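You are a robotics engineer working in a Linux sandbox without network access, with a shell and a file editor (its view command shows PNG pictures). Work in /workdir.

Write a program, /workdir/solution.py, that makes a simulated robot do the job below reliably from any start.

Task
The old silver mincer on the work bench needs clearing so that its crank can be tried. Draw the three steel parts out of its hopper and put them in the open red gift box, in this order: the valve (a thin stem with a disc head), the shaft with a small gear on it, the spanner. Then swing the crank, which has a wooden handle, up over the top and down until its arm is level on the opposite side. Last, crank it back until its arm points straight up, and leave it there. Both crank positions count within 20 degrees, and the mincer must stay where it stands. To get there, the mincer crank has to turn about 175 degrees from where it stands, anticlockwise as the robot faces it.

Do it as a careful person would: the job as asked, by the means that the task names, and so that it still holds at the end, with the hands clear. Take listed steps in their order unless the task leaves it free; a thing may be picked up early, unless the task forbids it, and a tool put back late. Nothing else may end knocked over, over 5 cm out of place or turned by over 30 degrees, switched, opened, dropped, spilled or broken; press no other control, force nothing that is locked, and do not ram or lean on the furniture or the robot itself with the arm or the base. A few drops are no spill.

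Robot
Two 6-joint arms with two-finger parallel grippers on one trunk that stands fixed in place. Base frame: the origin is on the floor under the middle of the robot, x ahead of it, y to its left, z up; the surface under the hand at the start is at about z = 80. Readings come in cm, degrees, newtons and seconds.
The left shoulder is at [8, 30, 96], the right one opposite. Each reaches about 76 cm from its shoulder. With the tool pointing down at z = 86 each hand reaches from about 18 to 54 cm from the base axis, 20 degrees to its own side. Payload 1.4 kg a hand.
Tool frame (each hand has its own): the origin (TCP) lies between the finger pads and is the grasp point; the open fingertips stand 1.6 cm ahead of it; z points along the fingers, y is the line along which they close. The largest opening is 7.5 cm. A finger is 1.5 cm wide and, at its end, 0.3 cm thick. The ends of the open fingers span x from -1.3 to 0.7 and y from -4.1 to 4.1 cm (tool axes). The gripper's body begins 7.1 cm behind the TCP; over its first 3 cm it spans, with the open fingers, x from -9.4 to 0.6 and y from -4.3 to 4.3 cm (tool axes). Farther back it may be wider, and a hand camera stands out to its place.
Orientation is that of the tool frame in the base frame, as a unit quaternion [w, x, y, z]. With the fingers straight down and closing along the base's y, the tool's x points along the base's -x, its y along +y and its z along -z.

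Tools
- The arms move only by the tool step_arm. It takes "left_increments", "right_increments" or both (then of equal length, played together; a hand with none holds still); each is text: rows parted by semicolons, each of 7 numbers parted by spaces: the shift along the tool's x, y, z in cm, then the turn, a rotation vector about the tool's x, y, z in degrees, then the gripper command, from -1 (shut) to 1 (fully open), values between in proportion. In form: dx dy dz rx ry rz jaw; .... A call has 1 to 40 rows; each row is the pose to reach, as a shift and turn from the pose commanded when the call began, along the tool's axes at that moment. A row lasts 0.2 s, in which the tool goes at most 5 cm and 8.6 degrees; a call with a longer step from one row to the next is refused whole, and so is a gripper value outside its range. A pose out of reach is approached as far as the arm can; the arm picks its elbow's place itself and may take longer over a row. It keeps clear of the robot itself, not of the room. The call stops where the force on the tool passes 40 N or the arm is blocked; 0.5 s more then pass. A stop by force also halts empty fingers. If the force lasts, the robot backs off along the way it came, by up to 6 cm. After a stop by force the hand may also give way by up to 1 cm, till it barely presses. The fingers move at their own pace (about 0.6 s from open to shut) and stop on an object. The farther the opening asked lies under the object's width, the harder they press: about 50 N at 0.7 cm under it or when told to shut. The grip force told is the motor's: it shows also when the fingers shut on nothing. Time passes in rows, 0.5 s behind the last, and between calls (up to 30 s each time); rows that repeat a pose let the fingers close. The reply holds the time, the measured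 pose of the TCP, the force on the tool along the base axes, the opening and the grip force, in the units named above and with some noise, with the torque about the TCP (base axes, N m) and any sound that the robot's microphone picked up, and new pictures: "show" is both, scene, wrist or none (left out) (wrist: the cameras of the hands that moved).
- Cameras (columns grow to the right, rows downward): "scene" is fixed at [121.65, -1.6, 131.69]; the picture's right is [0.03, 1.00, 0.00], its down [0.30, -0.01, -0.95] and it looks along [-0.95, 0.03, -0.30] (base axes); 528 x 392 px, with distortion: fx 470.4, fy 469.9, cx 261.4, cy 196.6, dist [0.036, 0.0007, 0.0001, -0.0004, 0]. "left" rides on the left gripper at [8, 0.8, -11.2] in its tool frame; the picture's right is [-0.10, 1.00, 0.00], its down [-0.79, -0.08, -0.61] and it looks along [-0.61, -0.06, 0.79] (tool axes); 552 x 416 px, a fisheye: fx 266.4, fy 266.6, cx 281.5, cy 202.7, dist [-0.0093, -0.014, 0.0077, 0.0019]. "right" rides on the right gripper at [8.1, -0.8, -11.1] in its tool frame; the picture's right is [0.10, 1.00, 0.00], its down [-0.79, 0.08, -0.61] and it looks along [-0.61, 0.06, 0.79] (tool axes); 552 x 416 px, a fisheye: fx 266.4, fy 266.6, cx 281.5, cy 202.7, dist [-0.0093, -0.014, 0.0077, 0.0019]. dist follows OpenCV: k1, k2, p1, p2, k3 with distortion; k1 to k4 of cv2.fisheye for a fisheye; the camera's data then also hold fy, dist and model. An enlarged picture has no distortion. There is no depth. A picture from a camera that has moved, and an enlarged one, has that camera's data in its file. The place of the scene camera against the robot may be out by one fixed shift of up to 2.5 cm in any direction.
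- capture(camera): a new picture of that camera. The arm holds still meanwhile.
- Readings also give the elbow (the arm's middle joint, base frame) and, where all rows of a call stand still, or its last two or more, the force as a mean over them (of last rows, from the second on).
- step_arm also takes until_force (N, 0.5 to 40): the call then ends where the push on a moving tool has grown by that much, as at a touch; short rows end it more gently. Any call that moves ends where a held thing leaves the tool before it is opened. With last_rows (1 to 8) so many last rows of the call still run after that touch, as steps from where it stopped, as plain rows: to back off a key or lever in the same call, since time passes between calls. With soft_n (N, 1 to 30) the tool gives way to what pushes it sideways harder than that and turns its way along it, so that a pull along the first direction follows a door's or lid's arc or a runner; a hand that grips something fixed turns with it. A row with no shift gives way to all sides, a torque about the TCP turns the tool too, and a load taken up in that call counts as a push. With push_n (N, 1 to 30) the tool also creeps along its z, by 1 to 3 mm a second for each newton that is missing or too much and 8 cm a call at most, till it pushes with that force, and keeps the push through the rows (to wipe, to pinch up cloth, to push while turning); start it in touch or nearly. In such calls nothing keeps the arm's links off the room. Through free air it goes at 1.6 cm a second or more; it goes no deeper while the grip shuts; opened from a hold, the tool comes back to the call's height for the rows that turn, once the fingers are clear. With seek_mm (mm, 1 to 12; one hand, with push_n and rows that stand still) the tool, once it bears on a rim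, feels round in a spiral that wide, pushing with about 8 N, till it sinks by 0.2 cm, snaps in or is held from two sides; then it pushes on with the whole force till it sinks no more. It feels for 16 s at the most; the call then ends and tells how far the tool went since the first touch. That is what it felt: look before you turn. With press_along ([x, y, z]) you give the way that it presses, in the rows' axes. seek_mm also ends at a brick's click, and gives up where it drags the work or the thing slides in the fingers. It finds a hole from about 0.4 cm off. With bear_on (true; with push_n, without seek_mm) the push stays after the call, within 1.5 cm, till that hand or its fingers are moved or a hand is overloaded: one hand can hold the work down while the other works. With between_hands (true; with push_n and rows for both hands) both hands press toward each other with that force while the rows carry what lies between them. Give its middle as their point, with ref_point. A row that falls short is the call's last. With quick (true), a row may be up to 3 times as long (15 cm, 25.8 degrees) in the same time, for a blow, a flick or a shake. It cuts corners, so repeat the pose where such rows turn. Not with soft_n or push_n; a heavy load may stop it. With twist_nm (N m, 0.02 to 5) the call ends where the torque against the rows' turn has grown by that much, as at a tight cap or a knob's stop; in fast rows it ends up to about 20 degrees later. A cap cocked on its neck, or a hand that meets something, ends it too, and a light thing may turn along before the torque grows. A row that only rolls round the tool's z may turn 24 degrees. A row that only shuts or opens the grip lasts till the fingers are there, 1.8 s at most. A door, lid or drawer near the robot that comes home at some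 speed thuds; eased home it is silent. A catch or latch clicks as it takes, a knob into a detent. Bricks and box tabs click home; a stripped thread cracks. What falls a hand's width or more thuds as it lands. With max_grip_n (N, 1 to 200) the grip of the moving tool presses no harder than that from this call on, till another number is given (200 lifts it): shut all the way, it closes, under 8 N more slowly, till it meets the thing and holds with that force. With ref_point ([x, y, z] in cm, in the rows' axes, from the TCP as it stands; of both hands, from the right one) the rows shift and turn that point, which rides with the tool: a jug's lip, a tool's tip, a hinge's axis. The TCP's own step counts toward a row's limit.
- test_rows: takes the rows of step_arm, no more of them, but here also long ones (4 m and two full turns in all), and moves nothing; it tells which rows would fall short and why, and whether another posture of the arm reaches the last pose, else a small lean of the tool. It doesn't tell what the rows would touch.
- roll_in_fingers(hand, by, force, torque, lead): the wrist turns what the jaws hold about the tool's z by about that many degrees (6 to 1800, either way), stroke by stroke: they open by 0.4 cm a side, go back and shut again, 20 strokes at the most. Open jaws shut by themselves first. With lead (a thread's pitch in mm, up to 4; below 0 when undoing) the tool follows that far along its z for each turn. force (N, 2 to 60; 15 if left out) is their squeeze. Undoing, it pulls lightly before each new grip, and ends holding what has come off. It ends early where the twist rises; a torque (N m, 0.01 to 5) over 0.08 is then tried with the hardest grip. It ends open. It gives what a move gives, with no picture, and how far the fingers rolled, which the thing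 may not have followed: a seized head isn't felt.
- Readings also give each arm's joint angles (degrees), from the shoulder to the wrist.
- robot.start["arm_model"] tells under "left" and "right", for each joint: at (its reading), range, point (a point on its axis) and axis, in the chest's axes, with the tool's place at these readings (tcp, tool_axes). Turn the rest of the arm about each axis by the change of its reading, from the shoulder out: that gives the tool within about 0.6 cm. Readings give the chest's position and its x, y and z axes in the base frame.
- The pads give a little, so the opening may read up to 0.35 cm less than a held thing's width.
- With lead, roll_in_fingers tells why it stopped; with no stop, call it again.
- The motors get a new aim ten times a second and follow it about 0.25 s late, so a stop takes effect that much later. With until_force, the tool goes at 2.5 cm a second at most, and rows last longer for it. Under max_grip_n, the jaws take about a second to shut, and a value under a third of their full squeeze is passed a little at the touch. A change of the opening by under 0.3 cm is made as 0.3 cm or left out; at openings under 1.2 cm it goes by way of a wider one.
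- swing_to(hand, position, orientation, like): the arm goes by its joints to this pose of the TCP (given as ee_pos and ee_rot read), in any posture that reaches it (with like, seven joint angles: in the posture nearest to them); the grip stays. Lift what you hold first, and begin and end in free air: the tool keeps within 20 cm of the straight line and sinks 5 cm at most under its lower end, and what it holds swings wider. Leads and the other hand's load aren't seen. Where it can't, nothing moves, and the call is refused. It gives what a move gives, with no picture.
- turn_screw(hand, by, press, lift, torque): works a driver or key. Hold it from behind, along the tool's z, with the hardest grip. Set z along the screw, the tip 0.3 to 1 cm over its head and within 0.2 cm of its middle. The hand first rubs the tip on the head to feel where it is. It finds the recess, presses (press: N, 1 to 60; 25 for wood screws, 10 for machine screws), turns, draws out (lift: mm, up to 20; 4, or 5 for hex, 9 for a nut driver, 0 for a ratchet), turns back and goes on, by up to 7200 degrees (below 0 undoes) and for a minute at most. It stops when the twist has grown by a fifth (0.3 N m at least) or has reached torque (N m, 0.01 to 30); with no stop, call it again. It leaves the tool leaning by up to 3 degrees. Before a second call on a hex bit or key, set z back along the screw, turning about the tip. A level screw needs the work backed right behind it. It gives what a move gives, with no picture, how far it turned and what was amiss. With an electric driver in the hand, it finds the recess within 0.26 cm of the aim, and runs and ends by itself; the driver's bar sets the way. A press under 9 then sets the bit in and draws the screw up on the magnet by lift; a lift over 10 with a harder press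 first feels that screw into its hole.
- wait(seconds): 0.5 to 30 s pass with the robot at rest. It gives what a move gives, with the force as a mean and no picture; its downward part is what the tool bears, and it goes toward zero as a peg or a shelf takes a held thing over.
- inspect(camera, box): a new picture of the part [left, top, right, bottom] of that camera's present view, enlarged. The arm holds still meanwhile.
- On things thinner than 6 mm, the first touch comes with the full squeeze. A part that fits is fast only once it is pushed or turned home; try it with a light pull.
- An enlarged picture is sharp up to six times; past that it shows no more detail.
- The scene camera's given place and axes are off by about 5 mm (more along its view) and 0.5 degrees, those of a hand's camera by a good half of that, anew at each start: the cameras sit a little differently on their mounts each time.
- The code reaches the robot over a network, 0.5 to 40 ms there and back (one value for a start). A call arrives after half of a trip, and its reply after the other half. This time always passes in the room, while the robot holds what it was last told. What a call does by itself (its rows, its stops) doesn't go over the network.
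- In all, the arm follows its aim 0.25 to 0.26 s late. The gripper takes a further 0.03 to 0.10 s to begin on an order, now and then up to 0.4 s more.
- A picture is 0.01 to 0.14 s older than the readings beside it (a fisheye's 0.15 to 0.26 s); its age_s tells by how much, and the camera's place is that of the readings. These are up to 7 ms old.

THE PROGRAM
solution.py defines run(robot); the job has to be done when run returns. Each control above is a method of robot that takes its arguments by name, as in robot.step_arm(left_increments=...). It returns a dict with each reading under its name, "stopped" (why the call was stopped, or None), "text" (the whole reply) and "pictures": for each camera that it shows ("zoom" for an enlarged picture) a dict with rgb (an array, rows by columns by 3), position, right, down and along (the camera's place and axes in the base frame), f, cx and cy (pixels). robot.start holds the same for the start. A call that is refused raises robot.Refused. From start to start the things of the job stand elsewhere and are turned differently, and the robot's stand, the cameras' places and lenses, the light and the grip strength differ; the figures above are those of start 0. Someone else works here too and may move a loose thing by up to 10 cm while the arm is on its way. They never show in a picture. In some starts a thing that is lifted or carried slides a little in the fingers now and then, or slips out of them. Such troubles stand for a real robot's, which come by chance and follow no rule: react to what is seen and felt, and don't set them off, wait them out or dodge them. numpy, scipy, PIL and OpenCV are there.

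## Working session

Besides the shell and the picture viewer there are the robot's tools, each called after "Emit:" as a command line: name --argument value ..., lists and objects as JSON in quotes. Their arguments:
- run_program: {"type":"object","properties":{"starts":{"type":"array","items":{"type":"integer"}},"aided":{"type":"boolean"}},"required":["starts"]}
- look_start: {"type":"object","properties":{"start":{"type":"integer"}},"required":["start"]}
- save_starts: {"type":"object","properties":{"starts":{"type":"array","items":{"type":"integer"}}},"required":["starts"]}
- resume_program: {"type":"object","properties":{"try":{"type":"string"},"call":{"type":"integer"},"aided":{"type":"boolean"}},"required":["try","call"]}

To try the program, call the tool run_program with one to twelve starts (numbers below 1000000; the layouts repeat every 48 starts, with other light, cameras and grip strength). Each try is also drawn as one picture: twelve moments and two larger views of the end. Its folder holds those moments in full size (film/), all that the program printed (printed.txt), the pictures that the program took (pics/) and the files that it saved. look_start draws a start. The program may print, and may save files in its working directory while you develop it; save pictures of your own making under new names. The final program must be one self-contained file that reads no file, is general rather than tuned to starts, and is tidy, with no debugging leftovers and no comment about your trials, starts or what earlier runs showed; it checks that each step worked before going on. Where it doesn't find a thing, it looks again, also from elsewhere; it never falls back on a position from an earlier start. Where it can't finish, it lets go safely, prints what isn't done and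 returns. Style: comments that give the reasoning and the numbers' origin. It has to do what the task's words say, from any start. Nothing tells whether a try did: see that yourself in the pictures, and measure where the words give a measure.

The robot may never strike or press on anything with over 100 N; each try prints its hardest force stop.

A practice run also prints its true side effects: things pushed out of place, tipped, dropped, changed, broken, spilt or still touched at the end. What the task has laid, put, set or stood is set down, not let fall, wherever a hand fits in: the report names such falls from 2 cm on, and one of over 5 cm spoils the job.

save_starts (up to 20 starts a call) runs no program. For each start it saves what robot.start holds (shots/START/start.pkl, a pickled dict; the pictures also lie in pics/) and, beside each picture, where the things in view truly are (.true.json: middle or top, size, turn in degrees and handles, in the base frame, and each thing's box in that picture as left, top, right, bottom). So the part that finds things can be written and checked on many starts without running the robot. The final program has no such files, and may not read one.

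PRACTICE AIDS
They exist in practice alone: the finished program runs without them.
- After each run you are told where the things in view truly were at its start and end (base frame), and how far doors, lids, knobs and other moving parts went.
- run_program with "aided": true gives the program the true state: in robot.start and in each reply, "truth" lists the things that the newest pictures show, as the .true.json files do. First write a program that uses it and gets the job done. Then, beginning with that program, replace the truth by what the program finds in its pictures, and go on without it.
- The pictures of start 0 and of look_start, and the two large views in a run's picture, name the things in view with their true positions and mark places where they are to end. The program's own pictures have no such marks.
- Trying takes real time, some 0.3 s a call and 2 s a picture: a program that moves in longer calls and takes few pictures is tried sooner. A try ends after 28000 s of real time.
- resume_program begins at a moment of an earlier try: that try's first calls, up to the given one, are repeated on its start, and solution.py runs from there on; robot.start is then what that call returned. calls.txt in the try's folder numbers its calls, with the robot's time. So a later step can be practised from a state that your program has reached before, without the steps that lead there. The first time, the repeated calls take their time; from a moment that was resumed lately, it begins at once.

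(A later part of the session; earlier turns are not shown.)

Emit:
run_program --starts '[9621,9622,9623,9640,9607,9644,9630,9636,9600,9612,9614,9619]'

```text
start 9621: the program ran to its end; ended at 292 s after 214 calls; force stops 0; side effects: none; picture: runs/033_start9621/film.png
truly, at the start (base frame, cm): engine valve middle [73.3, 5.3, 97.8], turned 65.0 degrees; gift box middle [54.3, -17.8, 84.8], turned 21.0 degrees; pinion shaft middle [69.8, 1.8, 98.0], turned 65.0 degrees; old spanner middle [72.0, 5.2, 97.5], turned 65.0 degrees; mincer crank middle [62.6, -6.6, 91.9], turned to -56.8 degrees (shut 0.0, open 360.0); strap drawer middle [65.7, -30.0, 66.9], slid to 0.0 (shut 0.0, open 32.0); tag drawer middle [65.7, 20.5, 66.9], slid to 0.0 (shut 0.0, open 32.0); ribbon bracelet middle [77.5, 29.0, 81.1], turned -90.0 degrees; leather key fob middle [80.0, -25.9, 80.3], turned -90.0 degrees; mincer ornament middle [75.8, 4.9, 87.8], turned 90.0 degrees; sponge middle [80.0, 45.0, 81.6]; corded bracelet middle [80.0, -44.0, 80.8], turned -90.0 degrees; care card middle [78.5, -12.2, 80.1], turned -90.0 degrees
truly, at the end (base frame, cm): engine valve middle [53.7, -18.5, 81.4], turned -72.0 degrees; gift box middle [54.3, -17.8, 84.8], turned 21.0 degrees; pinion shaft middle [55.6, -20.7, 81.5], turned 83.0 degrees; old spanner middle [54.2, -17.1, 81.3], turned 2.0 degrees; mincer crank middle [62.5, 5.8, 102.4], turned to 28.2 degrees (shut 0.0, open 360.0); ribbon bracelet middle [77.5, 29.0, 81.1], turned -90.0 degrees; mincer ornament middle [75.7, 4.7, 87.8], turned 87.0 degrees; mincer ring nut middle [77.2, 4.8, 90.7], turned to 0.0 degrees (shut 0.0, open 120.0); corded bracelet middle [80.0, -44.0, 80.8], turned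 -90.0 degrees; sponge middle [80.0, 45.0, 81.6]; leather key fob middle [80.0, -25.9, 80.3], turned -90.0 degrees; leather strap middle [76.5, -65.0, 80.2], turned -92.0 degrees; tag drawer middle [65.7, 20.5, 66.9], slid to 0.0 (shut 0.0, open 32.0)
truly, parts that move: mincer crank turns from 0 (shut) to 360 (open) degrees: -56.8 at the start, -57.3 to 116.9 on the way, 28.2 at the end; strap drawer slides from 0 (shut) to 320 (open) mm: 0 at the start, 0 to 0 on the way, 0 at the end; tag drawer slides from 0 (shut) to 320 (open) mm: 0 at the start, 0 to 0 on the way, 0 at the end; mincer ring nut turns from 0 (shut) to 120 (open) degrees: 0 at the start, 0 to 0 on the way, 0 at the end; brown fob key ring turns from -120 (shut) to 120 (open) degrees: -0.1 at the start, -0.1 to -0.1 on the way, -0.1 at the end; brown fob rivet slides from 0 (shut) to 3 (open) mm: 0 at the start, 0 to 0 on the way, 0 at the end; teal fob rivet slides from 0 (shut) to 3 (open) mm: 0 at the start, 0 to 0 on the way, 0 at the end; teal fob key ring turns from -120 (shut) to 120 (open) degrees: -0.1 at the start, -0.1 to -0.1 on the way, -0.1 at the end
Done: the three parts are in the gift box, and the crank has been over and stands upright.

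start 9622: the program ran to its end; ended at 303 s after 227 calls; force stops 0; side effects: none; picture: runs/033_start9622/film.png
truly, at the start (base frame, cm): engine valve middle [73.3, 10.3, 97.8], turned 65.0 degrees; gift box middle [69.2, -24.9, 84.8], turned 168.0 degrees; pinion shaft middle [69.8, 6.8, 98.0], turned 65.0 degrees; old spanner middle [72.0, 10.2, 97.5], turned 65.0 degrees; mincer crank middle [62.6, -1.6, 91.9], turned to -56.8 degrees (shut 0.0, open 360.0); strap drawer middle [65.7, -25.0, 66.9], slid to 0.0 (shut 0.0, open 32.0); tag drawer middle [65.7, 25.5, 66.9], slid to 0.0 (shut 0.0, open 32.0); mincer ornament middle [75.8, 9.9, 87.8], turned 90.0 degrees; ribbon bracelet middle [77.5, 34.0, 81.1], turned -90.0 degrees; corded bracelet middle [80.0, -39.0, 80.8], turned -90.0 degrees; leather key fob middle [80.0, -20.9, 80.3], turned -90.0 degrees; mincer ring nut middle [77.3, 10.1, 90.7], turned to 0.0 degrees (shut 0.0, open 120.0); brown fob key ring middle [80.0, -16.8, 80.3], turned to -0.1 degrees (shut -120.0, open 120.0)
truly, at the end (base frame, cm): engine valve middle [71.0, -19.7, 81.4], turned -70.0 degrees; gift box middle [69.3, -24.6, 84.8], turned 168.0 degrees; pinion shaft middle [69.1, -20.9, 81.7], turned -72.0 degrees; old spanner middle [70.5, -23.6, 80.6], turned 76.0 degrees; mincer crank middle [62.5, 10.3, 102.4], turned to 28.2 degrees (shut 0.0, open 360.0); mincer ornament middle [75.8, 9.9, 87.8], turned 90.0 degrees; mincer ring nut middle [77.3, 10.0, 90.7], turned to 0.0 degrees (shut 0.0, open 120.0); ribbon bracelet middle [77.5, 34.0, 81.1], turned -90.0 degrees; corded bracelet middle [80.0, -39.0, 80.8], turned -90.0 degrees; leather strap middle [76.5, -60.0, 80.2], turned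 -92.0 degrees; sponge middle [80.0, 50.0, 81.6]; tag drawer middle [65.7, 25.5, 66.9], slid to 0.0 (shut 0.0, open 32.0); leather strap middle [82.0, -58.0, 80.2], turned -90.0 degrees; leather key fob middle [80.0, -20.9, 80.3], turned -90.0 degrees; box lid middle [89.2, 31.0, 83.2], turned -86.0 degrees
truly, parts that move: mincer crank turns from 0 (shut) to 360 (open) degrees: -56.8 at the start, -57.3 to 117.6 on the way, 28.2 at the end; strap drawer slides from 0 (shut) to 320 (open) mm: 0 at the start, 0 to 0 on the way, 0 at the end; tag drawer slides from 0 (shut) to 320 (open) mm: 0 at the start, 0 to 0 on the way, 0 at the end; mincer ring nut turns from 0 (shut) to 120 (open) degrees: 0 at the start, 0 to 0 on the way, 0 at the end; brown fob key ring turns from -120 (shut) to 120 (open) degrees: -0.1 at the start, -0.1 to -0.1 on the way, -0.1 at the end; press lever turns from 0 (shut) to 63 (open) degrees: -0 at the start, -0 to -0 on the way, -0 at the end; press ram slides from 0 (shut) to 30 (open) mm: 0 at the start, 0 to 0 on the way, 0 at the end; teal fob key ring turns from -120 (shut) to 120 (open) degrees: -0.1 at the start, -0.1 to -0.1 on the way, -0.1 at the end
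Done: the three parts are in the gift box, and the crank has been over and stands upright.

start 9623: the program ran to its end; ended at 322 s after 238 calls; force stops 0; side effects: none; picture: runs/033_start9623/film.png
truly, at the start (base frame, cm): engine valve middle [73.3, 5.3, 97.8], turned 65.0 degrees; gift box middle [58.1, -14.7, 84.8], turned -71.0 degrees; pinion shaft middle [69.8, 1.8, 98.0], turned 65.0 degrees; old spanner middle [72.0, 5.2, 97.5], turned 65.0 degrees; mincer crank middle [62.6, -6.6, 91.9], turned to -56.8 degrees (shut 0.0, open 360.0); strap drawer middle [65.7, -30.0, 66.9], slid to 0.0 (shut 0.0, open 32.0); tag drawer middle [65.7, 20.5, 66.9], slid to 0.0 (shut 0.0, open 32.0); ribbon bracelet middle [77.5, 29.0, 81.1], turned -90.0 degrees; leather key fob middle [80.0, -25.9, 80.3], turned -90.0 degrees; mincer ornament middle [75.8, 4.9, 87.8], turned 90.0 degrees; care card middle [78.5, -12.2, 80.1], turned -90.0 degrees; sponge middle [80.0, 45.0, 81.6]
truly, at the end (base frame, cm): engine valve middle [56.9, -14.8, 81.4], turned -61.0 degrees; gift box middle [57.9, -14.7, 84.8], turned -71.0 degrees; mincer crank middle [62.5, 5.4, 102.4], turned to 28.4 degrees (shut 0.0, open 360.0); ribbon bracelet middle [77.5, 29.0, 81.1], turned -90.0 degrees; mincer ornament middle [75.8, 4.8, 87.8], turned 89.0 degrees; corded bracelet middle [80.0, -44.0, 80.8], turned -90.0 degrees; mincer ring nut middle [77.3, 5.0, 90.7], turned to 0.0 degrees (shut 0.0, open 120.0); sponge middle [80.0, 45.0, 81.6]; leather key fob middle [80.0, -25.9, 80.3], turned -90.0 degrees; brown fob key ring middle [80.0, -21.8, 80.3], turned to -0.1 degrees (shut -120.0, open 120.0); leather strap middle [76.5, -65.0, 80.2],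 turned -92.0 degrees; ribbon bracelet middle [87.5, -35.0, 81.2], turned -90.0 degrees; tag drawer middle [65.7, 20.5, 66.9], slid to 0.0 (shut 0.0, open 32.0); strap drawer middle [65.7, -30.0, 66.9], slid to 0.0 (shut 0.0, open 32.0); box lid middle [89.2, 26.0, 83.2], turned -86.0 degrees; leather strap middle [82.0, -63.0, 80.2], turned -90.0 degrees
truly, parts that move: mincer crank turns from 0 (shut) to 360 (open) degrees: -56.8 at the start, -57.3 to 117.5 on the way, 28.4 at the end; strap drawer slides from 0 (shut) to 320 (open) mm: 0 at the start, 0 to 0 on the way, 0 at the end; tag drawer slides from 0 (shut) to 320 (open) mm: 0 at the start, 0 to 0 on the way, 0 at the end; mincer ring nut turns from 0 (shut) to 120 (open) degrees: 0 at the start, 0 to 0 on the way, 0 at the end; brown fob key ring turns from -120 (shut) to 120 (open) degrees: -0.1 at the start, -0.1 to -0.1 on the way, -0.1 at the end; brown fob rivet slides from 0 (shut) to 3 (open) mm: 0 at the start, 0 to 0 on the way, 0 at the end; cash box key turns from 0 (shut) to 90 (open) degrees: -0 at the start, -0 to -0 on the way, -0 at the end
Done: the three parts are in the gift box, and the crank has been over and stands upright.

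start 9640: the program ran to its end; ended at 813 s after 476 calls; force stops 0; side effects: engine valve on the floor; picture: runs/033_start9640/film.png
truly, at the start (base frame, cm): engine valve middle [63.3, 5.3, 97.8], turned 65.0 degrees; gift box middle [56.0, -14.9, 84.8], turned -180.0 degrees; pinion shaft middle [59.8, 1.8, 98.0], turned 65.0 degrees; old spanner middle [62.0, 5.2, 97.5], turned 65.0 degrees; mincer crank middle [52.6, -6.6, 91.9], turned to -56.8 degrees (shut 0.0, open 360.0); strap drawer middle [55.7, -30.0, 66.9], slid to 0.0 (shut 0.0, open 32.0); tag drawer middle [55.7, 20.5, 66.9], slid to 0.0 (shut 0.0, open 32.0); ribbon bracelet middle [67.5, 29.0, 81.1], turned -90.0 degrees; leather key fob middle [70.0, -25.9, 80.3], turned -90.0 degrees; brown fob key ring middle [70.0, -21.8, 80.3], turned to -0.1 degrees (shut -120.0, open 120.0); mincer ornament middle [65.8, 4.9, 87.8], turned 90.0 degrees; corded bracelet middle [70.0, -44.0, 80.8], turned -90.0 degrees; sponge middle [70.0, 45.0, 81.6]; care card middle [68.5, -12.2, 80.1], turned -90.0 degrees; mincer ring nut middle [67.3, 5.1, 90.7], turned to 0.0 degrees (shut 0.0, open 120.0); leather key fob middle [76.5, -25.9, 80.3], turned -90.0 degrees
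truly, at the end (base frame, cm): gift box middle [56.0, -14.9, 84.8], turned -180.0 degrees; pinion shaft middle [59.8, 1.8, 98.0], turned 65.0 degrees; old spanner middle [62.0, 5.2, 97.5], turned 65.0 degrees; mincer crank middle [52.6, -6.6, 91.9], turned to -56.9 degrees (shut 0.0, open 360.0); ribbon bracelet middle [67.5, 29.0, 81.1], turned -90.0 degrees; mincer ornament middle [65.8, 4.9, 87.8], turned 90.0 degrees; corded bracelet middle [70.0, -44.0, 80.8], turned -90.0 degrees; mincer ring nut middle [67.3, 5.1, 90.7], turned to 0.0 degrees (shut 0.0, open 120.0); sponge middle [70.0, 45.0, 81.6]; leather key fob middle [70.0, -25.9, 80.3], turned -90.0 degrees; leather strap middle [66.5, -65.0, 80.2], turned -92.0 degrees; brown fob key ring middle [70.0, -21.8, 80.3], turned to -0.1 degrees (shut -120.0, open 120.0); strap drawer middle [55.7, -30.0, 66.9], slid to 0.0 (shut 0.0, open 32.0); tag drawer middle [55.7, 20.5, 66.9], slid to 0.0 (shut 0.0, open 32.0); ribbon bracelet middle [77.5, -35.0, 81.2], turned -90.0 degrees
truly, parts that move: mincer crank turns from 0 (shut) to 360 (open) degrees: -56.8 at the start, -56.9 to -56.8 on the way, -56.9 at the end; strap drawer slides from 0 (shut) to 320 (open) mm: 0 at the start, 0 to 0 on the way, 0 at the end; tag drawer slides from 0 (shut) to 320 (open) mm: 0 at the start, 0 to 0 on the way, 0 at the end; brown fob key ring turns from -120 (shut) to 120 (open) degrees: -0.1 at the start, -0.1 to -0.1 on the way, -0.1 at the end; mincer ring nut turns from 0 (shut) to 120 (open) degrees: 0 at the start, 0 to 0 on the way, 0 at the end; brown fob rivet slides from 0 (shut) to 3 (open) mm: 0 at the start, 0 to 0 on the way, 0 at the end; teal fob key ring turns from -120 (shut) to 120 (open) degrees: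 -0.1 at the start, -0.1 to -0.1 on the way, -0.1 at the end; teal fob rivet slides from 0 (shut) to 3 (open) mm: 0 at the start, 0 to 0 on the way, 0 at the end
Trouble: stopped in row 7 (left hand): the held thing left the tool; the commanded pose is now the measured one
Trouble: the valve isn't where it was in the hopper
Trouble: the valve isn't found
Trouble: the valve isn't found
Trouble: the valve isn't found
Trouble: the valve isn't found
Not done: the valve into the gift box; the shaft into the gift box; the spanner into the gift box; the crank over to level; the crank back to upright

start 9607: the program ran to its end; ended at 306 s after 227 calls; force stops 0; side effects: none; picture: runs/033_start9607/film.png
truly, at the start (base frame, cm): engine valve middle [68.3, 0.3, 97.8], turned 65.0 degrees; gift box middle [66.6, -37.0, 84.8], turned 175.0 degrees; pinion shaft middle [64.8, -3.2, 98.0], turned 65.0 degrees; old spanner middle [67.0, 0.2, 97.5], turned 65.0 degrees; mincer crank middle [57.6, -11.6, 91.9], turned to -56.8 degrees (shut 0.0, open 360.0); strap drawer middle [60.7, -35.0, 66.9], slid to 0.0 (shut 0.0, open 32.0); tag drawer middle [60.7, 15.5, 66.9], slid to 0.0 (shut 0.0, open 32.0); ribbon bracelet middle [72.5, 24.0, 81.1], turned -90.0 degrees; leather key fob middle [75.0, -30.9, 80.3], turned -90.0 degrees; brown fob key ring middle [75.0, -26.8, 80.3], turned to -0.1 degrees (shut -120.0, open 120.0); care card middle [73.5, -17.2, 80.1], turned -90.0 degrees; sponge middle [75.0, 40.0, 81.6]; mincer ornament middle [70.8, -0.1, 87.8], turned 90.0 degrees; leather key fob middle [81.5, -30.9, 80.3], turned -90.0 degrees; mincer ring nut middle [72.3, 0.1, 90.7], turned to 0.0 degrees (shut 0.0, open 120.0); ribbon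 bracelet middle [82.5, -40.0, 81.2], turned -90.0 degrees
truly, at the end (base frame, cm): engine valve middle [66.7, -39.0, 81.4], turned -72.0 degrees; gift box middle [66.6, -37.0, 84.8], turned 175.0 degrees; mincer crank middle [57.5, 0.7, 102.4], turned to 28.8 degrees (shut 0.0, open 360.0); ribbon bracelet middle [72.5, 24.0, 81.1], turned -90.0 degrees; sponge middle [75.0, 40.0, 81.6]; mincer ornament middle [70.7, -0.2, 87.8], turned 88.0 degrees; corded bracelet middle [75.0, -49.0, 80.8], turned -90.0 degrees; leather key fob middle [75.0, -30.9, 80.3], turned -90.0 degrees; mincer ring nut middle [72.2, -0.1, 90.7], turned to 0.0 degrees (shut 0.0, open 120.0); strap drawer middle [60.7, -35.0, 66.9], slid to 0.0 (shut 0.0, open 32.0)
truly, parts that move: mincer crank turns from 0 (shut) to 360 (open) degrees: -56.8 at the start, -57.2 to 117.8 on the way, 28.8 at the end; strap drawer slides from 0 (shut) to 320 (open) mm: 0 at the start, 0 to 0 on the way, 0 at the end; tag drawer slides from 0 (shut) to 320 (open) mm: 0 at the start, 0 to 0 on the way, 0 at the end; brown fob key ring turns from -120 (shut) to 120 (open) degrees: -0.1 at the start, -0.1 to -0.1 on the way, -0.1 at the end; mincer ring nut turns from 0 (shut) to 120 (open) degrees: 0 at the start, 0 to 0 on the way, 0 at the end; brown fob rivet slides from 0 (shut) to 3 (open) mm: 0 at the start, 0 to 0 on the way, 0 at the end; press lever turns from 0 (shut) to 63 (open) degrees: -0 at the start, -0 to -0 on the way, -0 at the end; press ram slides from 0 (shut) to 30 (open) mm: 0 at the start, 0 to 0 on the way, 0 at the end
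Done: the three parts are in the gift box, and the crank has been over and stands upright.

start 9644: the program ran to its end; ended at 307 s after 249 calls; force stops 0; side effects: none; picture: runs/033_start9644/film.png
truly, at the start (base frame, cm): engine valve middle [73.3, 10.3, 97.8], turned 65.0 degrees; gift box middle [65.2, -20.9, 84.8], turned -82.0 degrees; pinion shaft middle [69.8, 6.8, 98.0], turned 65.0 degrees; old spanner middle [72.0, 10.2, 97.5], turned 65.0 degrees; mincer crank middle [62.6, -1.6, 91.9], turned to -56.8 degrees (shut 0.0, open 360.0); strap drawer middle [65.7, -25.0, 66.9], slid to 0.0 (shut 0.0, open 32.0); tag drawer middle [65.7, 25.5, 66.9], slid to 0.0 (shut 0.0, open 32.0); mincer ornament middle [75.8, 9.9, 87.8], turned 90.0 degrees; ribbon bracelet middle [77.5, 34.0, 81.1], turned -90.0 degrees; leather key fob middle [80.0, -20.9, 80.3], turned -90.0 degrees; corded bracelet middle [80.0, -39.0, 80.8], turned -90.0 degrees; mincer ring nut middle [77.3, 10.1, 90.7], turned to 0.0 degrees (shut 0.0, open 120.0); brown fob key ring middle [80.0, -16.8, 80.3], turned to -0.1 degrees (shut -120.0, open 120.0)
truly, at the end (base frame, cm): engine valve middle [65.1, -20.1, 81.4], turned -31.0 degrees; gift box middle [65.2, -21.0, 84.8], turned -82.0 degrees; pinion shaft middle [65.5, -23.0, 81.6], turned -99.0 degrees; old spanner middle [65.0, -17.4, 81.3], turned 17.0 degrees; mincer crank middle [62.5, 10.4, 102.4], turned to 28.1 degrees (shut 0.0, open 360.0); mincer ornament middle [75.8, 9.9, 87.8], turned 89.0 degrees; mincer ring nut middle [77.3, 10.0, 90.7], turned to 0.0 degrees (shut 0.0, open 120.0); ribbon bracelet middle [77.5, 34.0, 81.1], turned -90.0 degrees; corded bracelet middle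 [80.0, -39.0, 80.8], turned -90.0 degrees; leather strap middle [76.5, -60.0, 80.2], turned -92.0 degrees; sponge middle [80.0, 50.0, 81.6]; tag drawer middle [65.7, 25.5, 66.9], slid to 0.0 (shut 0.0, open 32.0); leather strap middle [82.0, -58.0, 80.2], turned -90.0 degrees; leather key fob middle [80.0, -20.9, 80.3], turned -90.0 degrees; box lid middle [89.2, 31.0, 83.2], turned -86.0 degrees; ribbon bracelet middle [87.5, -30.0, 81.2], turned -90.0 degrees
truly, parts that move: mincer crank turns from 0 (shut) to 360 (open) degrees: -56.8 at the start, -57.3 to 117 on the way, 28.1 at the end; strap drawer slides from 0 (shut) to 320 (open) mm: 0 at the start, 0 to 0 on the way, 0 at the end; tag drawer slides from 0 (shut) to 320 (open) mm: 0 at the start, 0 to 0 on the way, 0 at the end; mincer ring nut turns from 0 (shut) to 120 (open) degrees: 0 at the start, 0 to 0 on the way, 0 at the end; brown fob key ring turns from -120 (shut) to 120 (open) degrees: -0.1 at the start, -0.1 to -0.1 on the way, -0.1 at the end; press ram slides from 0 (shut) to 30 (open) mm: 0 at the start, 0 to 0 on the way, 0 at the end; teal fob key ring turns from -120 (shut) to 120 (open) degrees: -0.1 at the start, -0.1 to -0.1 on the way, -0.1 at the end; brown fob rivet slides from 0 (shut) to 3 (open) mm: 0 at the start, 0 to 0 on the way, 0 at the end
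Done: the three parts are in the gift box, and the crank has been over and stands upright.

start 9630: the program ran to its end; ended at 292 s after 219 calls; force stops 0; side effects: none; picture: runs/033_start9630/film.png
truly, at the start (base frame, cm): engine valve middle [68.3, 5.3, 97.8], turned 65.0 degrees; gift box middle [55.1, -18.9, 84.8], turned -20.0 degrees; pinion shaft middle [64.8, 1.8, 98.0], turned 65.0 degrees; old spanner middle [67.0, 5.2, 97.5], turned 65.0 degrees; mincer crank middle [57.6, -6.6, 91.9], turned to -56.8 degrees (shut 0.0, open 360.0); strap drawer middle [60.7, -30.0, 66.9], slid to 0.0 (shut 0.0, open 32.0); tag drawer middle [60.7, 20.5, 66.9], slid to 0.0 (shut 0.0, open 32.0); ribbon bracelet middle [72.5, 29.0, 81.1], turned -90.0 degrees; leather key fob middle [75.0, -25.9, 80.3], turned -90.0 degrees; brown fob key ring middle [75.0, -21.8, 80.3], turned to -0.1 degrees (shut -120.0, open 120.0); mincer ornament middle [70.8, 4.9, 87.8], turned 90.0 degrees; sponge middle [75.0, 45.0, 81.6]; care card middle [73.5, -12.2, 80.1], turned -90.0 degrees; mincer ring nut middle [72.3, 5.1, 90.7], turned to 0.0 degrees (shut 0.0, open 120.0); leather key fob middle [81.5, -25.9, 80.3], turned -90.0 degrees; ribbon bracelet middle [82.5, -35.0, 81.2], turned -90.0 degrees
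truly, at the end (base frame, cm): engine valve middle [54.6, -17.3, 81.4], turned -74.0 degrees; gift box middle [55.1, -18.9, 84.8], turned -20.0 degrees; mincer crank middle [57.5, 5.4, 102.4], turned to 28.1 degrees (shut 0.0, open 360.0); mincer ornament middle [70.7, 4.8, 87.8], turned 88.0 degrees; ribbon bracelet middle [72.5, 29.0, 81.1], turned -90.0 degrees; mincer ring nut middle [72.2, 4.9, 90.7], turned to 0.0 degrees (shut 0.0, open 120.0); corded bracelet middle [75.0, -44.0, 80.8], turned -90.0 degrees; sponge middle [75.0, 45.0, 81.6]; leather key fob middle [75.0, -25.9, 80.3], turned -90.0 degrees; leather strap middle [71.5, -65.0, 80.2], turned -92.0 degrees; tag drawer middle [60.7, 20.5, 66.9], slid to 0.0 (shut 0.0, open 32.0); box lid middle [84.2, 26.0, 83.2], turned -86.0 degrees
truly, parts that move: mincer crank turns from 0 (shut) to 360 (open) degrees: -56.8 at the start, -57.2 to 117 on the way, 28.1 at the end; strap drawer slides from 0 (shut) to 320 (open) mm: 0 at the start, 0 to 0 on the way, 0 at the end; tag drawer slides from 0 (shut) to 320 (open) mm: 0 at the start, 0 to 0 on the way, 0 at the end; brown fob key ring turns from -120 (shut) to 120 (open) degrees: -0.1 at the start, -0.1 to -0.1 on the way, -0.1 at the end; mincer ring nut turns from 0 (shut) to 120 (open) degrees: 0 at the start, 0 to 0 on the way, 0 at the end; teal fob key ring turns from -120 (shut) to 120 (open) degrees: -0.1 at the start, -0.1 to -0.1 on the way, -0.1 at the end; teal fob rivet slides from 0 (shut) to 3 (open) mm: 0 at the start, 0 to 0 on the way, 0 at the end; brown fob rivet slides from 0 (shut) to 3 (open) mm: 0 at the start, 0 to 0 on the way, 0 at the end
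Done: the three parts are in the gift box, and the crank has been over and stands upright.

start 9636: the program ran to its end; ended at 300 s after 223 calls; force stops 0; side effects: none; picture: runs/033_start9636/film.png
truly, at the start (base frame, cm): engine valve middle [63.3, 0.3, 97.8], turned 65.0 degrees; gift box middle [55.8, -22.5, 84.8], turned -63.0 degrees; pinion shaft middle [59.8, -3.2, 98.0], turned 65.0 degrees; old spanner middle [62.0, 0.2, 97.5], turned 65.0 degrees; mincer crank middle [52.6, -11.6, 91.9], turned to -56.8 degrees (shut 0.0, open 360.0); strap drawer middle [55.7, -35.0, 66.9], slid to 0.0 (shut 0.0, open 32.0); ribbon bracelet middle [67.5, 24.0, 81.1], turned -90.0 degrees; tag drawer middle [55.7, 15.5, 66.9], slid to 0.0 (shut 0.0, open 32.0); leather key fob middle [70.0, -30.9, 80.3], turned -90.0 degrees; brown fob key ring middle [70.0, -26.8, 80.3], turned to -0.1 degrees (shut -120.0, open 120.0); care card middle [68.5, -17.2, 80.1], turned -90.0 degrees; sponge middle [70.0, 40.0, 81.6]; mincer ornament middle [65.8, -0.1, 87.8], turned 90.0 degrees; leather key fob middle [76.5, -30.9, 80.3], turned -90.0 degrees; ribbon bracelet middle [77.5, -40.0, 81.2], turned -90.0 degrees; mincer ring nut middle [67.3, 0.1, 90.7], turned to 0.0 degrees (shut 0.0, open 120.0)
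truly, at the end (base frame, cm): engine valve middle [56.3, -25.6, 81.4], turned -53.0 degrees; gift box middle [56.0, -22.8, 84.8], turned -63.0 degrees; pinion shaft middle [57.0, -24.0, 81.5], turned -74.0 degrees; old spanner middle [55.9, -21.9, 81.3], turned 24.0 degrees; mincer crank middle [52.5, 0.8, 102.4], turned to 28.7 degrees (shut 0.0, open 360.0); ribbon bracelet middle [67.5, 24.0, 81.1], turned -90.0 degrees; corded bracelet middle [70.0, -49.0, 80.8], turned -90.0 degrees; sponge middle [70.0, 40.0, 81.6]; mincer ornament middle [65.7, -0.2, 87.8], turned 88.0 degrees; leather key fob middle [70.0, -30.9, 80.3], turned -90.0 degrees; brown fob key ring middle [70.0, -26.8, 80.3], turned to -0.1 degrees (shut -120.0, open 120.0); mincer ring nut middle [67.2, -0.1, 90.7], turned to 0.0 degrees (shut 0.0, open 120.0); strap drawer middle [55.7, -35.0, 66.9], slid to 0.0 (shut 0.0, open 32.0); ribbon bracelet middle [77.5, -40.0, 81.2], turned -90.0 degrees
truly, parts that move: mincer crank turns from 0 (shut) to 360 (open) degrees: -56.8 at the start, -57.3 to 118.9 on the way, 28.7 at the end; strap drawer slides from 0 (shut) to 320 (open) mm: 0 at the start, 0 to 0 on the way, 0 at the end; tag drawer slides from 0 (shut) to 320 (open) mm: 0 at the start, 0 to 0 on the way, 0 at the end; brown fob key ring turns from -120 (shut) to 120 (open) degrees: -0.1 at the start, -0.1 to -0.1 on the way, -0.1 at the end; mincer ring nut turns from 0 (shut) to 120 (open) degrees: 0 at the start, 0 to 0 on the way, 0 at the end; teal fob key ring turns from -120 (shut) to 120 (open) degrees: -0.1 at the start, -0.1 to -0.1 on the way, -0.1 at the end; teal fob rivet slides from 0 (shut) to 3 (open) mm: 0 at the start, 0 to 0 on the way, 0 at the end; brown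 fob rivet slides from 0 (shut) to 3 (open) mm: 0 at the start, 0 to 0 on the way, 0 at the end
Done: the three parts are in the gift box, and the crank has been over and stands upright.

start 9600: the program ran to its end; ended at 340 s after 253 calls; force stops 0; side effects: none; picture: runs/033_start9600/film.png
truly, at the start (base frame, cm): engine valve middle [63.3, 10.3, 97.8], turned 65.0 degrees; gift box middle [53.9, -15.6, 84.8], turned -53.0 degrees; pinion shaft middle [59.8, 6.8, 98.0], turned 65.0 degrees; old spanner middle [62.0, 10.2, 97.5], turned 65.0 degrees; mincer crank middle [52.6, -1.6, 91.9], turned to -56.8 degrees (shut 0.0, open 360.0); tag drawer middle [55.7, 25.5, 66.9], slid to 0.0 (shut 0.0, open 32.0); strap drawer middle [55.7, -25.0, 66.9], slid to 0.0 (shut 0.0, open 32.0); ribbon bracelet middle [67.5, 34.0, 81.1], turned -90.0 degrees; mincer ornament middle [65.8, 9.9, 87.8], turned 90.0 degrees; leather key fob middle [70.0, -20.9, 80.3], turned -90.0 degrees; mincer ring nut middle [67.3, 10.1, 90.7], turned to 0.0 degrees (shut 0.0, open 120.0); brown fob key ring middle [70.0, -16.8, 80.3], turned to -0.1 degrees (shut -120.0, open 120.0); sponge middle [70.0, 50.0, 81.6]; care card middle [68.5, -7.2, 80.1], turned -90.0 degrees; ribbon bracelet middle [77.5, -30.0, 81.2], turned -90.0 degrees; leather key fob middle [76.5, -20.9, 80.3], turned -90.0 degrees
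truly, at the end (base frame, cm): engine valve middle [54.3, -16.2, 82.2], turned -104.0 degrees; gift box middle [53.9, -15.6, 84.8], turned -53.0 degrees; pinion shaft middle [53.8, -14.5, 81.5], turned -68.0 degrees; old spanner middle [55.9, -17.7, 82.5], turned 18.0 degrees; mincer crank middle [52.5, 10.4, 102.4], turned to 28.2 degrees (shut 0.0, open 360.0); mincer ornament middle [65.8, 9.8, 87.8], turned 89.0 degrees; mincer ring nut middle [67.3, 10.0, 90.7], turned to 0.0 degrees (shut 0.0, open 120.0); ribbon bracelet middle [67.5, 34.0, 81.1], turned -90.0 degrees; corded bracelet middle [70.0, -39.0, 80.8], turned -90.0 degrees; leather strap middle [66.5, -60.0, 80.2], turned -92.0 degrees; leather strap middle [72.0, -58.0, 80.2], turned -90.0 degrees; tag drawer middle [55.7, 25.5, 66.9], slid to 0.0 (shut 0.0, open 32.0); leather key fob middle [70.0, -20.9, 80.3], turned -90.0 degrees; sponge middle [70.0, 50.0, 81.6]
truly, parts that move: mincer crank turns from 0 (shut) to 360 (open) degrees: -56.8 at the start, -57.7 to 116.8 on the way, 28.2 at the end; tag drawer slides from 0 (shut) to 320 (open) mm: 0 at the start, 0 to 0 on the way, 0 at the end; strap drawer slides from 0 (shut) to 320 (open) mm: 0 at the start, 0 to 0 on the way, 0 at the end; mincer ring nut turns from 0 (shut) to 120 (open) degrees: 0 at the start, 0 to 0 on the way, 0 at the end; brown fob key ring turns from -120 (shut) to 120 (open) degrees: -0.1 at the start, -0.1 to -0.1 on the way, -0.1 at the end; teal fob key ring turns from -120 (shut) to 120 (open) degrees: -0.1 at the start, -0.1 to -0.1 on the way, -0.1 at the end; brown fob rivet slides from 0 (shut) to 3 (open) mm: 0 at the start, 0 to 0 on the way, 0 at the end; teal fob rivet slides from 0 (shut) to 3 (open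) mm: 0 at the start, 0 to 0 on the way, 0 at the end
Trouble: stopped in row 7 (left hand): the held thing left the tool; the commanded pose is now the measured one
Done: the three parts are in the gift box, and the crank has been over and stands upright.

start 9612: the program ran to its end; ended at 299 s after 217 calls; force stops 0; side effects: none; picture: runs/033_start9612/film.png
truly, at the start (base frame, cm): engine valve middle [63.3, 0.3, 97.8], turned 65.0 degrees; gift box middle [48.3, -25.4, 84.8], turned -107.0 degrees; pinion shaft middle [59.8, -3.2, 98.0], turned 65.0 degrees; old spanner middle [62.0, 0.2, 97.5], turned 65.0 degrees; mincer crank middle [52.6, -11.6, 91.9], turned to -56.8 degrees (shut 0.0, open 360.0); ribbon bracelet middle [67.5, 24.0, 81.1], turned -90.0 degrees; tag drawer middle [55.7, 15.5, 66.9], slid to 0.0 (shut 0.0, open 32.0); sponge middle [70.0, 40.0, 81.6]; strap drawer middle [55.7, -35.0, 66.9], slid to 0.0 (shut 0.0, open 32.0); mincer ornament middle [65.8, -0.1, 87.8], turned 90.0 degrees; leather key fob middle [70.0, -30.9, 80.3], turned -90.0 degrees; brown fob key ring middle [70.0, -26.8, 80.3], turned to -0.1 degrees (shut -120.0, open 120.0); care card middle [68.5, -17.2, 80.1], turned -90.0 degrees; mincer ring nut middle [67.3, 0.1, 90.7], turned to 0.0 degrees (shut 0.0, open 120.0); box lid middle [79.2, 21.0, 83.2], turned -86.0 degrees; gift box middle [79.2, 21.0, 81.6], turned -86.0 degrees
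truly, at the end (base frame, cm): engine valve middle [47.0, -26.7, 81.4], turned 15.0 degrees; gift box middle [48.3, -25.4, 84.8], turned -107.0 degrees; pinion shaft middle [48.1, -23.2, 81.5], turned -88.0 degrees; old spanner middle [48.2, -24.9, 81.3], turned -92.0 degrees; mincer crank middle [52.5, 1.2, 102.4], turned to 31.2 degrees (shut 0.0, open 360.0); ribbon bracelet middle [67.5, 24.0, 81.1], turned -90.0 degrees; corded bracelet middle [70.0, -49.0, 80.8], turned -90.0 degrees; leather key fob middle [70.0, -30.9, 80.3], turned -90.0 degrees; sponge middle [70.0, 40.0, 81.6]; mincer ornament middle [65.7, -0.2, 87.8], turned 88.0 degrees; brown fob key ring middle [70.0, -26.8, 80.3], turned to -0.1 degrees (shut -120.0, open 120.0); strap drawer middle [55.7, -35.0, 66.9], slid to 0.0 (shut 0.0, open 32.0); mincer ring nut middle [67.3, 0.0, 90.7], turned to 0.0 degrees (shut 0.0, open 120.0); ribbon bracelet middle [77.5, -40.0, 81.2], turned -90.0 degrees
truly, parts that move: mincer crank turns from 0 (shut) to 360 (open) degrees: -56.8 at the start, -57.3 to 113.8 on the way, 31.2 at the end; tag drawer slides from 0 (shut) to 320 (open) mm: 0 at the start, 0 to 0 on the way, 0 at the end; strap drawer slides from 0 (shut) to 320 (open) mm: 0 at the start, 0 to 0 on the way, 0 at the end; brown fob key ring turns from -120 (shut) to 120 (open) degrees: -0.1 at the start, -0.1 to -0.1 on the way, -0.1 at the end; mincer ring nut turns from 0 (shut) to 120 (open) degrees: 0 at the start, 0 to 0 on the way, 0 at the end; brown fob rivet slides from 0 (shut) to 3 (open) mm: 0 at the start, 0 to 0 on the way, 0 at the end; teal fob key ring turns from -120 (shut) to 120 (open) degrees: -0.1 at the start, -0.1 to -0.1 on the way, -0.1 at the end; teal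 fob rivet slides from 0 (shut) to 3 (open) mm: 0 at the start, 0 to 0 on the way, 0 at the end
Done: the three parts are in the gift box, and the crank has been over and stands upright.

start 9614: the program ran to its end; ended at 294 s after 217 calls; force stops 0; side effects: none; picture: runs/033_start9614/film.png
truly, at the start (base frame, cm): engine valve middle [63.3, 5.3, 97.8], turned 65.0 degrees; gift box middle [58.1, -31.2, 84.8], turned 13.0 degrees; pinion shaft middle [59.8, 1.8, 98.0], turned 65.0 degrees; old spanner middle [62.0, 5.2, 97.5], turned 65.0 degrees; mincer crank middle [52.6, -6.6, 91.9], turned to -56.8 degrees (shut 0.0, open 360.0); strap drawer middle [55.7, -30.0, 66.9], slid to 0.0 (shut 0.0, open 32.0); tag drawer middle [55.7, 20.5, 66.9], slid to 0.0 (shut 0.0, open 32.0); ribbon bracelet middle [67.5, 29.0, 81.1], turned -90.0 degrees; leather key fob middle [70.0, -25.9, 80.3], turned -90.0 degrees; brown fob key ring middle [70.0, -21.8, 80.3], turned to -0.1 degrees (shut -120.0, open 120.0); mincer ornament middle [65.8, 4.9, 87.8], turned 90.0 degrees; corded bracelet middle [70.0, -44.0, 80.8], turned -90.0 degrees; sponge middle [70.0, 45.0, 81.6]; care card middle [68.5, -12.2, 80.1], turned -90.0 degrees; mincer ring nut middle [67.3, 5.1, 90.7], turned to 0.0 degrees (shut 0.0, open 120.0); leather key fob middle [76.5, -25.9, 80.3], turned -90.0 degrees
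truly, at the end (base frame, cm): engine valve middle [57.6, -31.1, 81.4], turned -84.0 degrees; gift box middle [58.1, -31.2, 84.8], turned 13.0 degrees; pinion shaft middle [58.4, -33.4, 81.6], turned 72.0 degrees; mincer crank middle [52.5, 5.3, 102.4], turned to 27.7 degrees (shut 0.0, open 360.0); ribbon bracelet middle [67.5, 29.0, 81.1], turned -90.0 degrees; mincer ornament middle [65.8, 4.8, 87.8], turned 89.0 degrees; corded bracelet middle [70.0, -44.0, 80.8], turned -90.0 degrees; mincer ring nut middle [67.3, 4.9, 90.7], turned to 0.0 degrees (shut 0.0, open 120.0); sponge middle [70.0, 45.0, 81.6]; leather key fob middle [70.0, -25.9, 80.3], turned -90.0 degrees; leather strap middle [66.5, -65.0, 80.2], turned -92.0 degrees; tag drawer middle [55.7, 20.5, 66.9], slid to 0.0 (shut 0.0, open 32.0)
truly, parts that move: mincer crank turns from 0 (shut) to 360 (open) degrees: -56.8 at the start, -57.3 to 116.6 on the way, 27.7 at the end; strap drawer slides from 0 (shut) to 320 (open) mm: 0 at the start, 0 to 0 on the way, 0 at the end; tag drawer slides from 0 (shut) to 320 (open) mm: 0 at the start, 0 to 0 on the way, 0 at the end; brown fob key ring turns from -120 (shut) to 120 (open) degrees: -0.1 at the start, -0.1 to -0.1 on the way, -0.1 at the end; mincer ring nut turns from 0 (shut) to 120 (open) degrees: 0 at the start, 0 to 0 on the way, 0 at the end; brown fob rivet slides from 0 (shut) to 3 (open) mm: 0 at the start, 0 to 0 on the way, 0 at the end; teal fob key ring turns from -120 (shut) to 120 (open) degrees: -0.1 at the start, -0.1 to -0.1 on the way, -0.1 at the end; teal fob rivet slides from 0 (shut) to 3 (open) mm: 0 at the start, 0 to 0 on the way, 0 at the end
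Done: the three parts are in the gift box, and the crank has been over and stands upright.

start 9619: the program ran to its end; ended at 291 s after 223 calls; force stops 0; side effects: none; picture: runs/033_start9619/film.png
truly, at the start (base frame, cm): engine valve middle [73.3, 5.3, 97.8], turned 65.0 degrees; gift box middle [59.5, -26.2, 84.8], turned -14.0 degrees; pinion shaft middle [69.8, 1.8, 98.0], turned 65.0 degrees; old spanner middle [72.0, 5.2, 97.5], turned 65.0 degrees; mincer crank middle [62.6, -6.6, 91.9], turned to -56.8 degrees (shut 0.0, open 360.0); strap drawer middle [65.7, -30.0, 66.9], slid to 0.0 (shut 0.0, open 32.0); tag drawer middle [65.7, 20.5, 66.9], slid to 0.0 (shut 0.0, open 32.0); ribbon bracelet middle [77.5, 29.0, 81.1], turned -90.0 degrees; leather key fob middle [80.0, -25.9, 80.3], turned -90.0 degrees; mincer ornament middle [75.8, 4.9, 87.8], turned 90.0 degrees; corded bracelet middle [80.0, -44.0, 80.8], turned -90.0 degrees; care card middle [78.5, -12.2, 80.1], turned -90.0 degrees; sponge middle [80.0, 45.0, 81.6]
truly, at the end (base frame, cm): engine valve middle [58.3, -27.0, 81.4], turned 18.0 degrees; gift box middle [59.5, -26.2, 84.8], turned -14.0 degrees; pinion shaft middle [59.0, -25.6, 81.5], turned -112.0 degrees; old spanner middle [60.4, -24.2, 80.6], turned 73.0 degrees; mincer crank middle [62.5, 5.6, 102.4], turned to 28.7 degrees (shut 0.0, open 360.0); ribbon bracelet middle [77.5, 29.0, 81.1], turned -90.0 degrees; mincer ornament middle [75.7, 4.8, 87.8], turned 89.0 degrees; corded bracelet middle [80.0, -44.0, 80.8], turned -90.0 degrees; mincer ring nut middle [77.3, 4.9, 90.7], turned to 0.0 degrees (shut 0.0, open 120.0); sponge middle [80.0, 45.0, 81.6]; leather key fob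 middle [80.0, -25.9, 80.3], turned -90.0 degrees; brown fob key ring middle [80.0, -21.8, 80.3], turned to -0.1 degrees (shut -120.0, open 120.0); leather strap middle [76.5, -65.0, 80.2], turned -92.0 degrees; ribbon bracelet middle [87.5, -35.0, 81.2], turned -90.0 degrees; strap drawer middle [65.7, -30.0, 66.9], slid to 0.0 (shut 0.0, open 32.0); tag drawer middle [65.7, 20.5, 66.9], slid to 0.0 (shut 0.0, open 32.0)
truly, parts that move: mincer crank turns from 0 (shut) to 360 (open) degrees: -56.8 at the start, -57.3 to 117.7 on the way, 28.7 at the end; strap drawer slides from 0 (shut) to 320 (open) mm: 0 at the start, 0 to 0 on the way, 0 at the end; tag drawer slides from 0 (shut) to 320 (open) mm: 0 at the start, 0 to 0 on the way, 0 at the end; mincer ring nut turns from 0 (shut) to 120 (open) degrees: 0 at the start, 0 to 0 on the way, 0 at the end; brown fob key ring turns from -120 (shut) to 120 (open) degrees: -0.1 at the start, -0.1 to -0.1 on the way, -0.1 at the end; teal fob key ring turns from -120 (shut) to 120 (open) degrees: -0.1 at the start, -0.1 to -0.1 on the way, -0.1 at the end; brown fob rivet slides from 0 (shut) to 3 (open) mm: 0 at the start, 0 to 0 on the way, 0 at the end; teal fob rivet slides from 0 (shut) to 3 (open) mm: 0 at the start, 0 to 0 on the way, 0 at the end
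Done: the three parts are in the gift box, and the crank has been over and stands upright.
```

```bash
cd /workdir && ls runs/033_start9640 runs/033_start9640/film; ls runs/033_start9640/pics | head -60; sed -n 1,75p runs/033_start9640/calls.txt | cut -c1-200
```

```text
runs/033_start9640:
calls.txt
film
film.png
pics
printed.txt
solution.py

runs/033_start9640/film:
00_0s.png
01_35s.png
02_57s.png
03_96s.png
04_140s.png
05_200s.png
06_253s.png
07_354s.png
08_497s.png
09_648s.png
10_720s.png
11_813s.png
000_left.json
000_left.png
000_right.json
000_right.png
000_scene.json
000_scene.png
010_left.json
010_left.png
012_zoom.json
012_zoom.png
013_left.json
013_left.png
017_right.json
017_right.png
018_right.json
018_right.png
022_zoom.json
022_zoom.png
024_zoom.json
024_zoom.png
043_zoom.json
043_zoom.png
044_left.json
044_left.png
048_right.json
048_right.png
049_right.json
049_right.png
055_zoom.json
055_zoom.png
065_zoom.json
065_zoom.png
066_left.json
066_left.png
070_right.json
070_right.png
071_right.json
071_right.png
073_zoom.json
073_zoom.png
074_zoom.json
074_zoom.png
078_zoom.json
078_zoom.png
079_zoom.json
079_zoom.png
083_zoom.json
083_zoom.png
084_zoom.json
084_zoom.png
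088_zoom.json
088_zoom.png
089_zoom.json
089_zoom.png
093_zoom.json
093_zoom.png
094_zoom.json
094_zoom.png
098_zoom.json
098_zoom.png
1 1.5 s step_arm
2 4.8 s step_arm
3 5.5 s step_arm
4 6.2 s step_arm
5 9.6 s step_arm
6 10.3 s step_arm
7 11.8 s step_arm
8 11.8 s capture
9 14.5 s step_arm
10 14.5 s inspect
11 15.6 s capture
12 17.6 s step_arm
13 19.2 s step_arm
14 19.2 s capture
15 20.0 s capture
16 22.7 s step_arm
17 23.5 s step_arm
18 23.5 s inspect
19 25.5 s step_arm
20 25.5 s inspect
21 27.4 s step_arm
22 28.7 s step_arm
23 29.4 s step_arm
24 30.4 s step_arm
25 32.3 s step_arm
26 35.0 s step_arm
27 36.5 s wait
28 37.4 s step_arm
29 41.1 s step_arm
30 42.7 s step_arm
31 43.4 s step_arm
32 46.3 s step_arm
33 47.0 s step_arm
34 48.5 s step_arm
35 48.6 s inspect
36 49.6 s capture
37 51.7 s step_arm
38 53.2 s step_arm
39 53.2 s capture
40 54.1 s capture
41 56.9 s step_arm
42 57.6 s step_arm
43 58.3 s step_arm
44 59.0 s step_arm
45 59.0 s inspect
46 60.7 s step_arm
47 64.4 s step_arm
48 65.1 s step_arm
49 65.8 s step_arm
50 68.8 s step_arm
51 69.5 s step_arm
52 71.0 s step_arm
53 71.0 s inspect
54 72.1 s capture
55 74.1 s step_arm
56 75.7 s step_arm
57 75.7 s capture
58 76.6 s capture
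59 78.5 s step_arm
60 78.5 s inspect
61 80.1 s inspect
62 82.5 s step_arm
63 84.3 s step_arm
64 84.3 s inspect
65 86.2 s inspect
66 88.8 s step_arm
67 90.9 s step_arm
68 90.9 s inspect
69 92.6 s inspect
70 96.4 s step_arm
71 98.5 s step_arm
72 98.5 s inspect
73 100.3 s inspect
74 103.4 s step_arm
75 104.5 s step_arm
```

```bash
cd /workdir && grep -n "left the tool" runs/033_start9600/calls.txt | cut -c1-250; sed -n 1,75p runs/033_start9600/calls.txt | cut -c1-200
```

```text
1 1.5 s step_arm
2 4.9 s step_arm
3 5.6 s step_arm
4 6.3 s step_arm
5 9.8 s step_arm
6 10.5 s step_arm
7 12.1 s step_arm
8 12.1 s capture
9 14.8 s step_arm
10 14.8 s inspect
11 16.1 s capture
12 18.0 s step_arm
13 19.6 s step_arm
14 19.6 s capture
15 20.6 s capture
16 23.1 s step_arm
17 23.2 s inspect
18 25.0 s step_arm
19 25.1 s inspect
20 26.9 s step_arm
21 28.2 s step_arm
22 29.0 s step_arm
23 29.7 s step_arm
24 30.4 s step_arm
25 31.2 s step_arm
26 31.9 s step_arm
27 33.0 s step_arm
28 35.0 s step_arm
29 36.9 s step_arm
30 39.9 s step_arm
31 41.0 s step_arm
32 45.0 s step_arm
33 45.0 s inspect
34 46.5 s step_arm
35 49.6 s step_arm
36 50.5 s step_arm
37 51.3 s step_arm
38 51.3 s inspect
39 53.0 s step_arm
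40 53.1 s inspect
41 53.8 s inspect
42 56.1 s step_arm
43 57.2 s step_arm
44 58.1 s step_arm
45 59.5 s step_arm
46 61.2 s step_arm
47 61.2 s inspect
48 63.8 s step_arm
49 69.0 s step_arm
50 69.9 s step_arm
51 70.0 s capture
52 73.2 s step_arm
53 73.2 s capture
54 75.0 s step_arm
55 76.0 s step_arm
56 76.9 s step_arm
57 77.8 s step_arm
58 77.8 s capture
59 78.5 s inspect
60 80.0 s step_arm
61 81.4 s step_arm
62 82.3 s step_arm
63 83.5 s step_arm
64 84.6 s step_arm
65 85.5 s step_arm
66 86.5 s step_arm
67 89.5 s step_arm
68 89.6 s inspect
69 90.8 s inspect
70 92.8 s step_arm
71 93.9 s step_arm
72 95.0 s step_arm
73 97.4 s step_arm
74 98.2 s step_arm
75 98.3 s inspect
```

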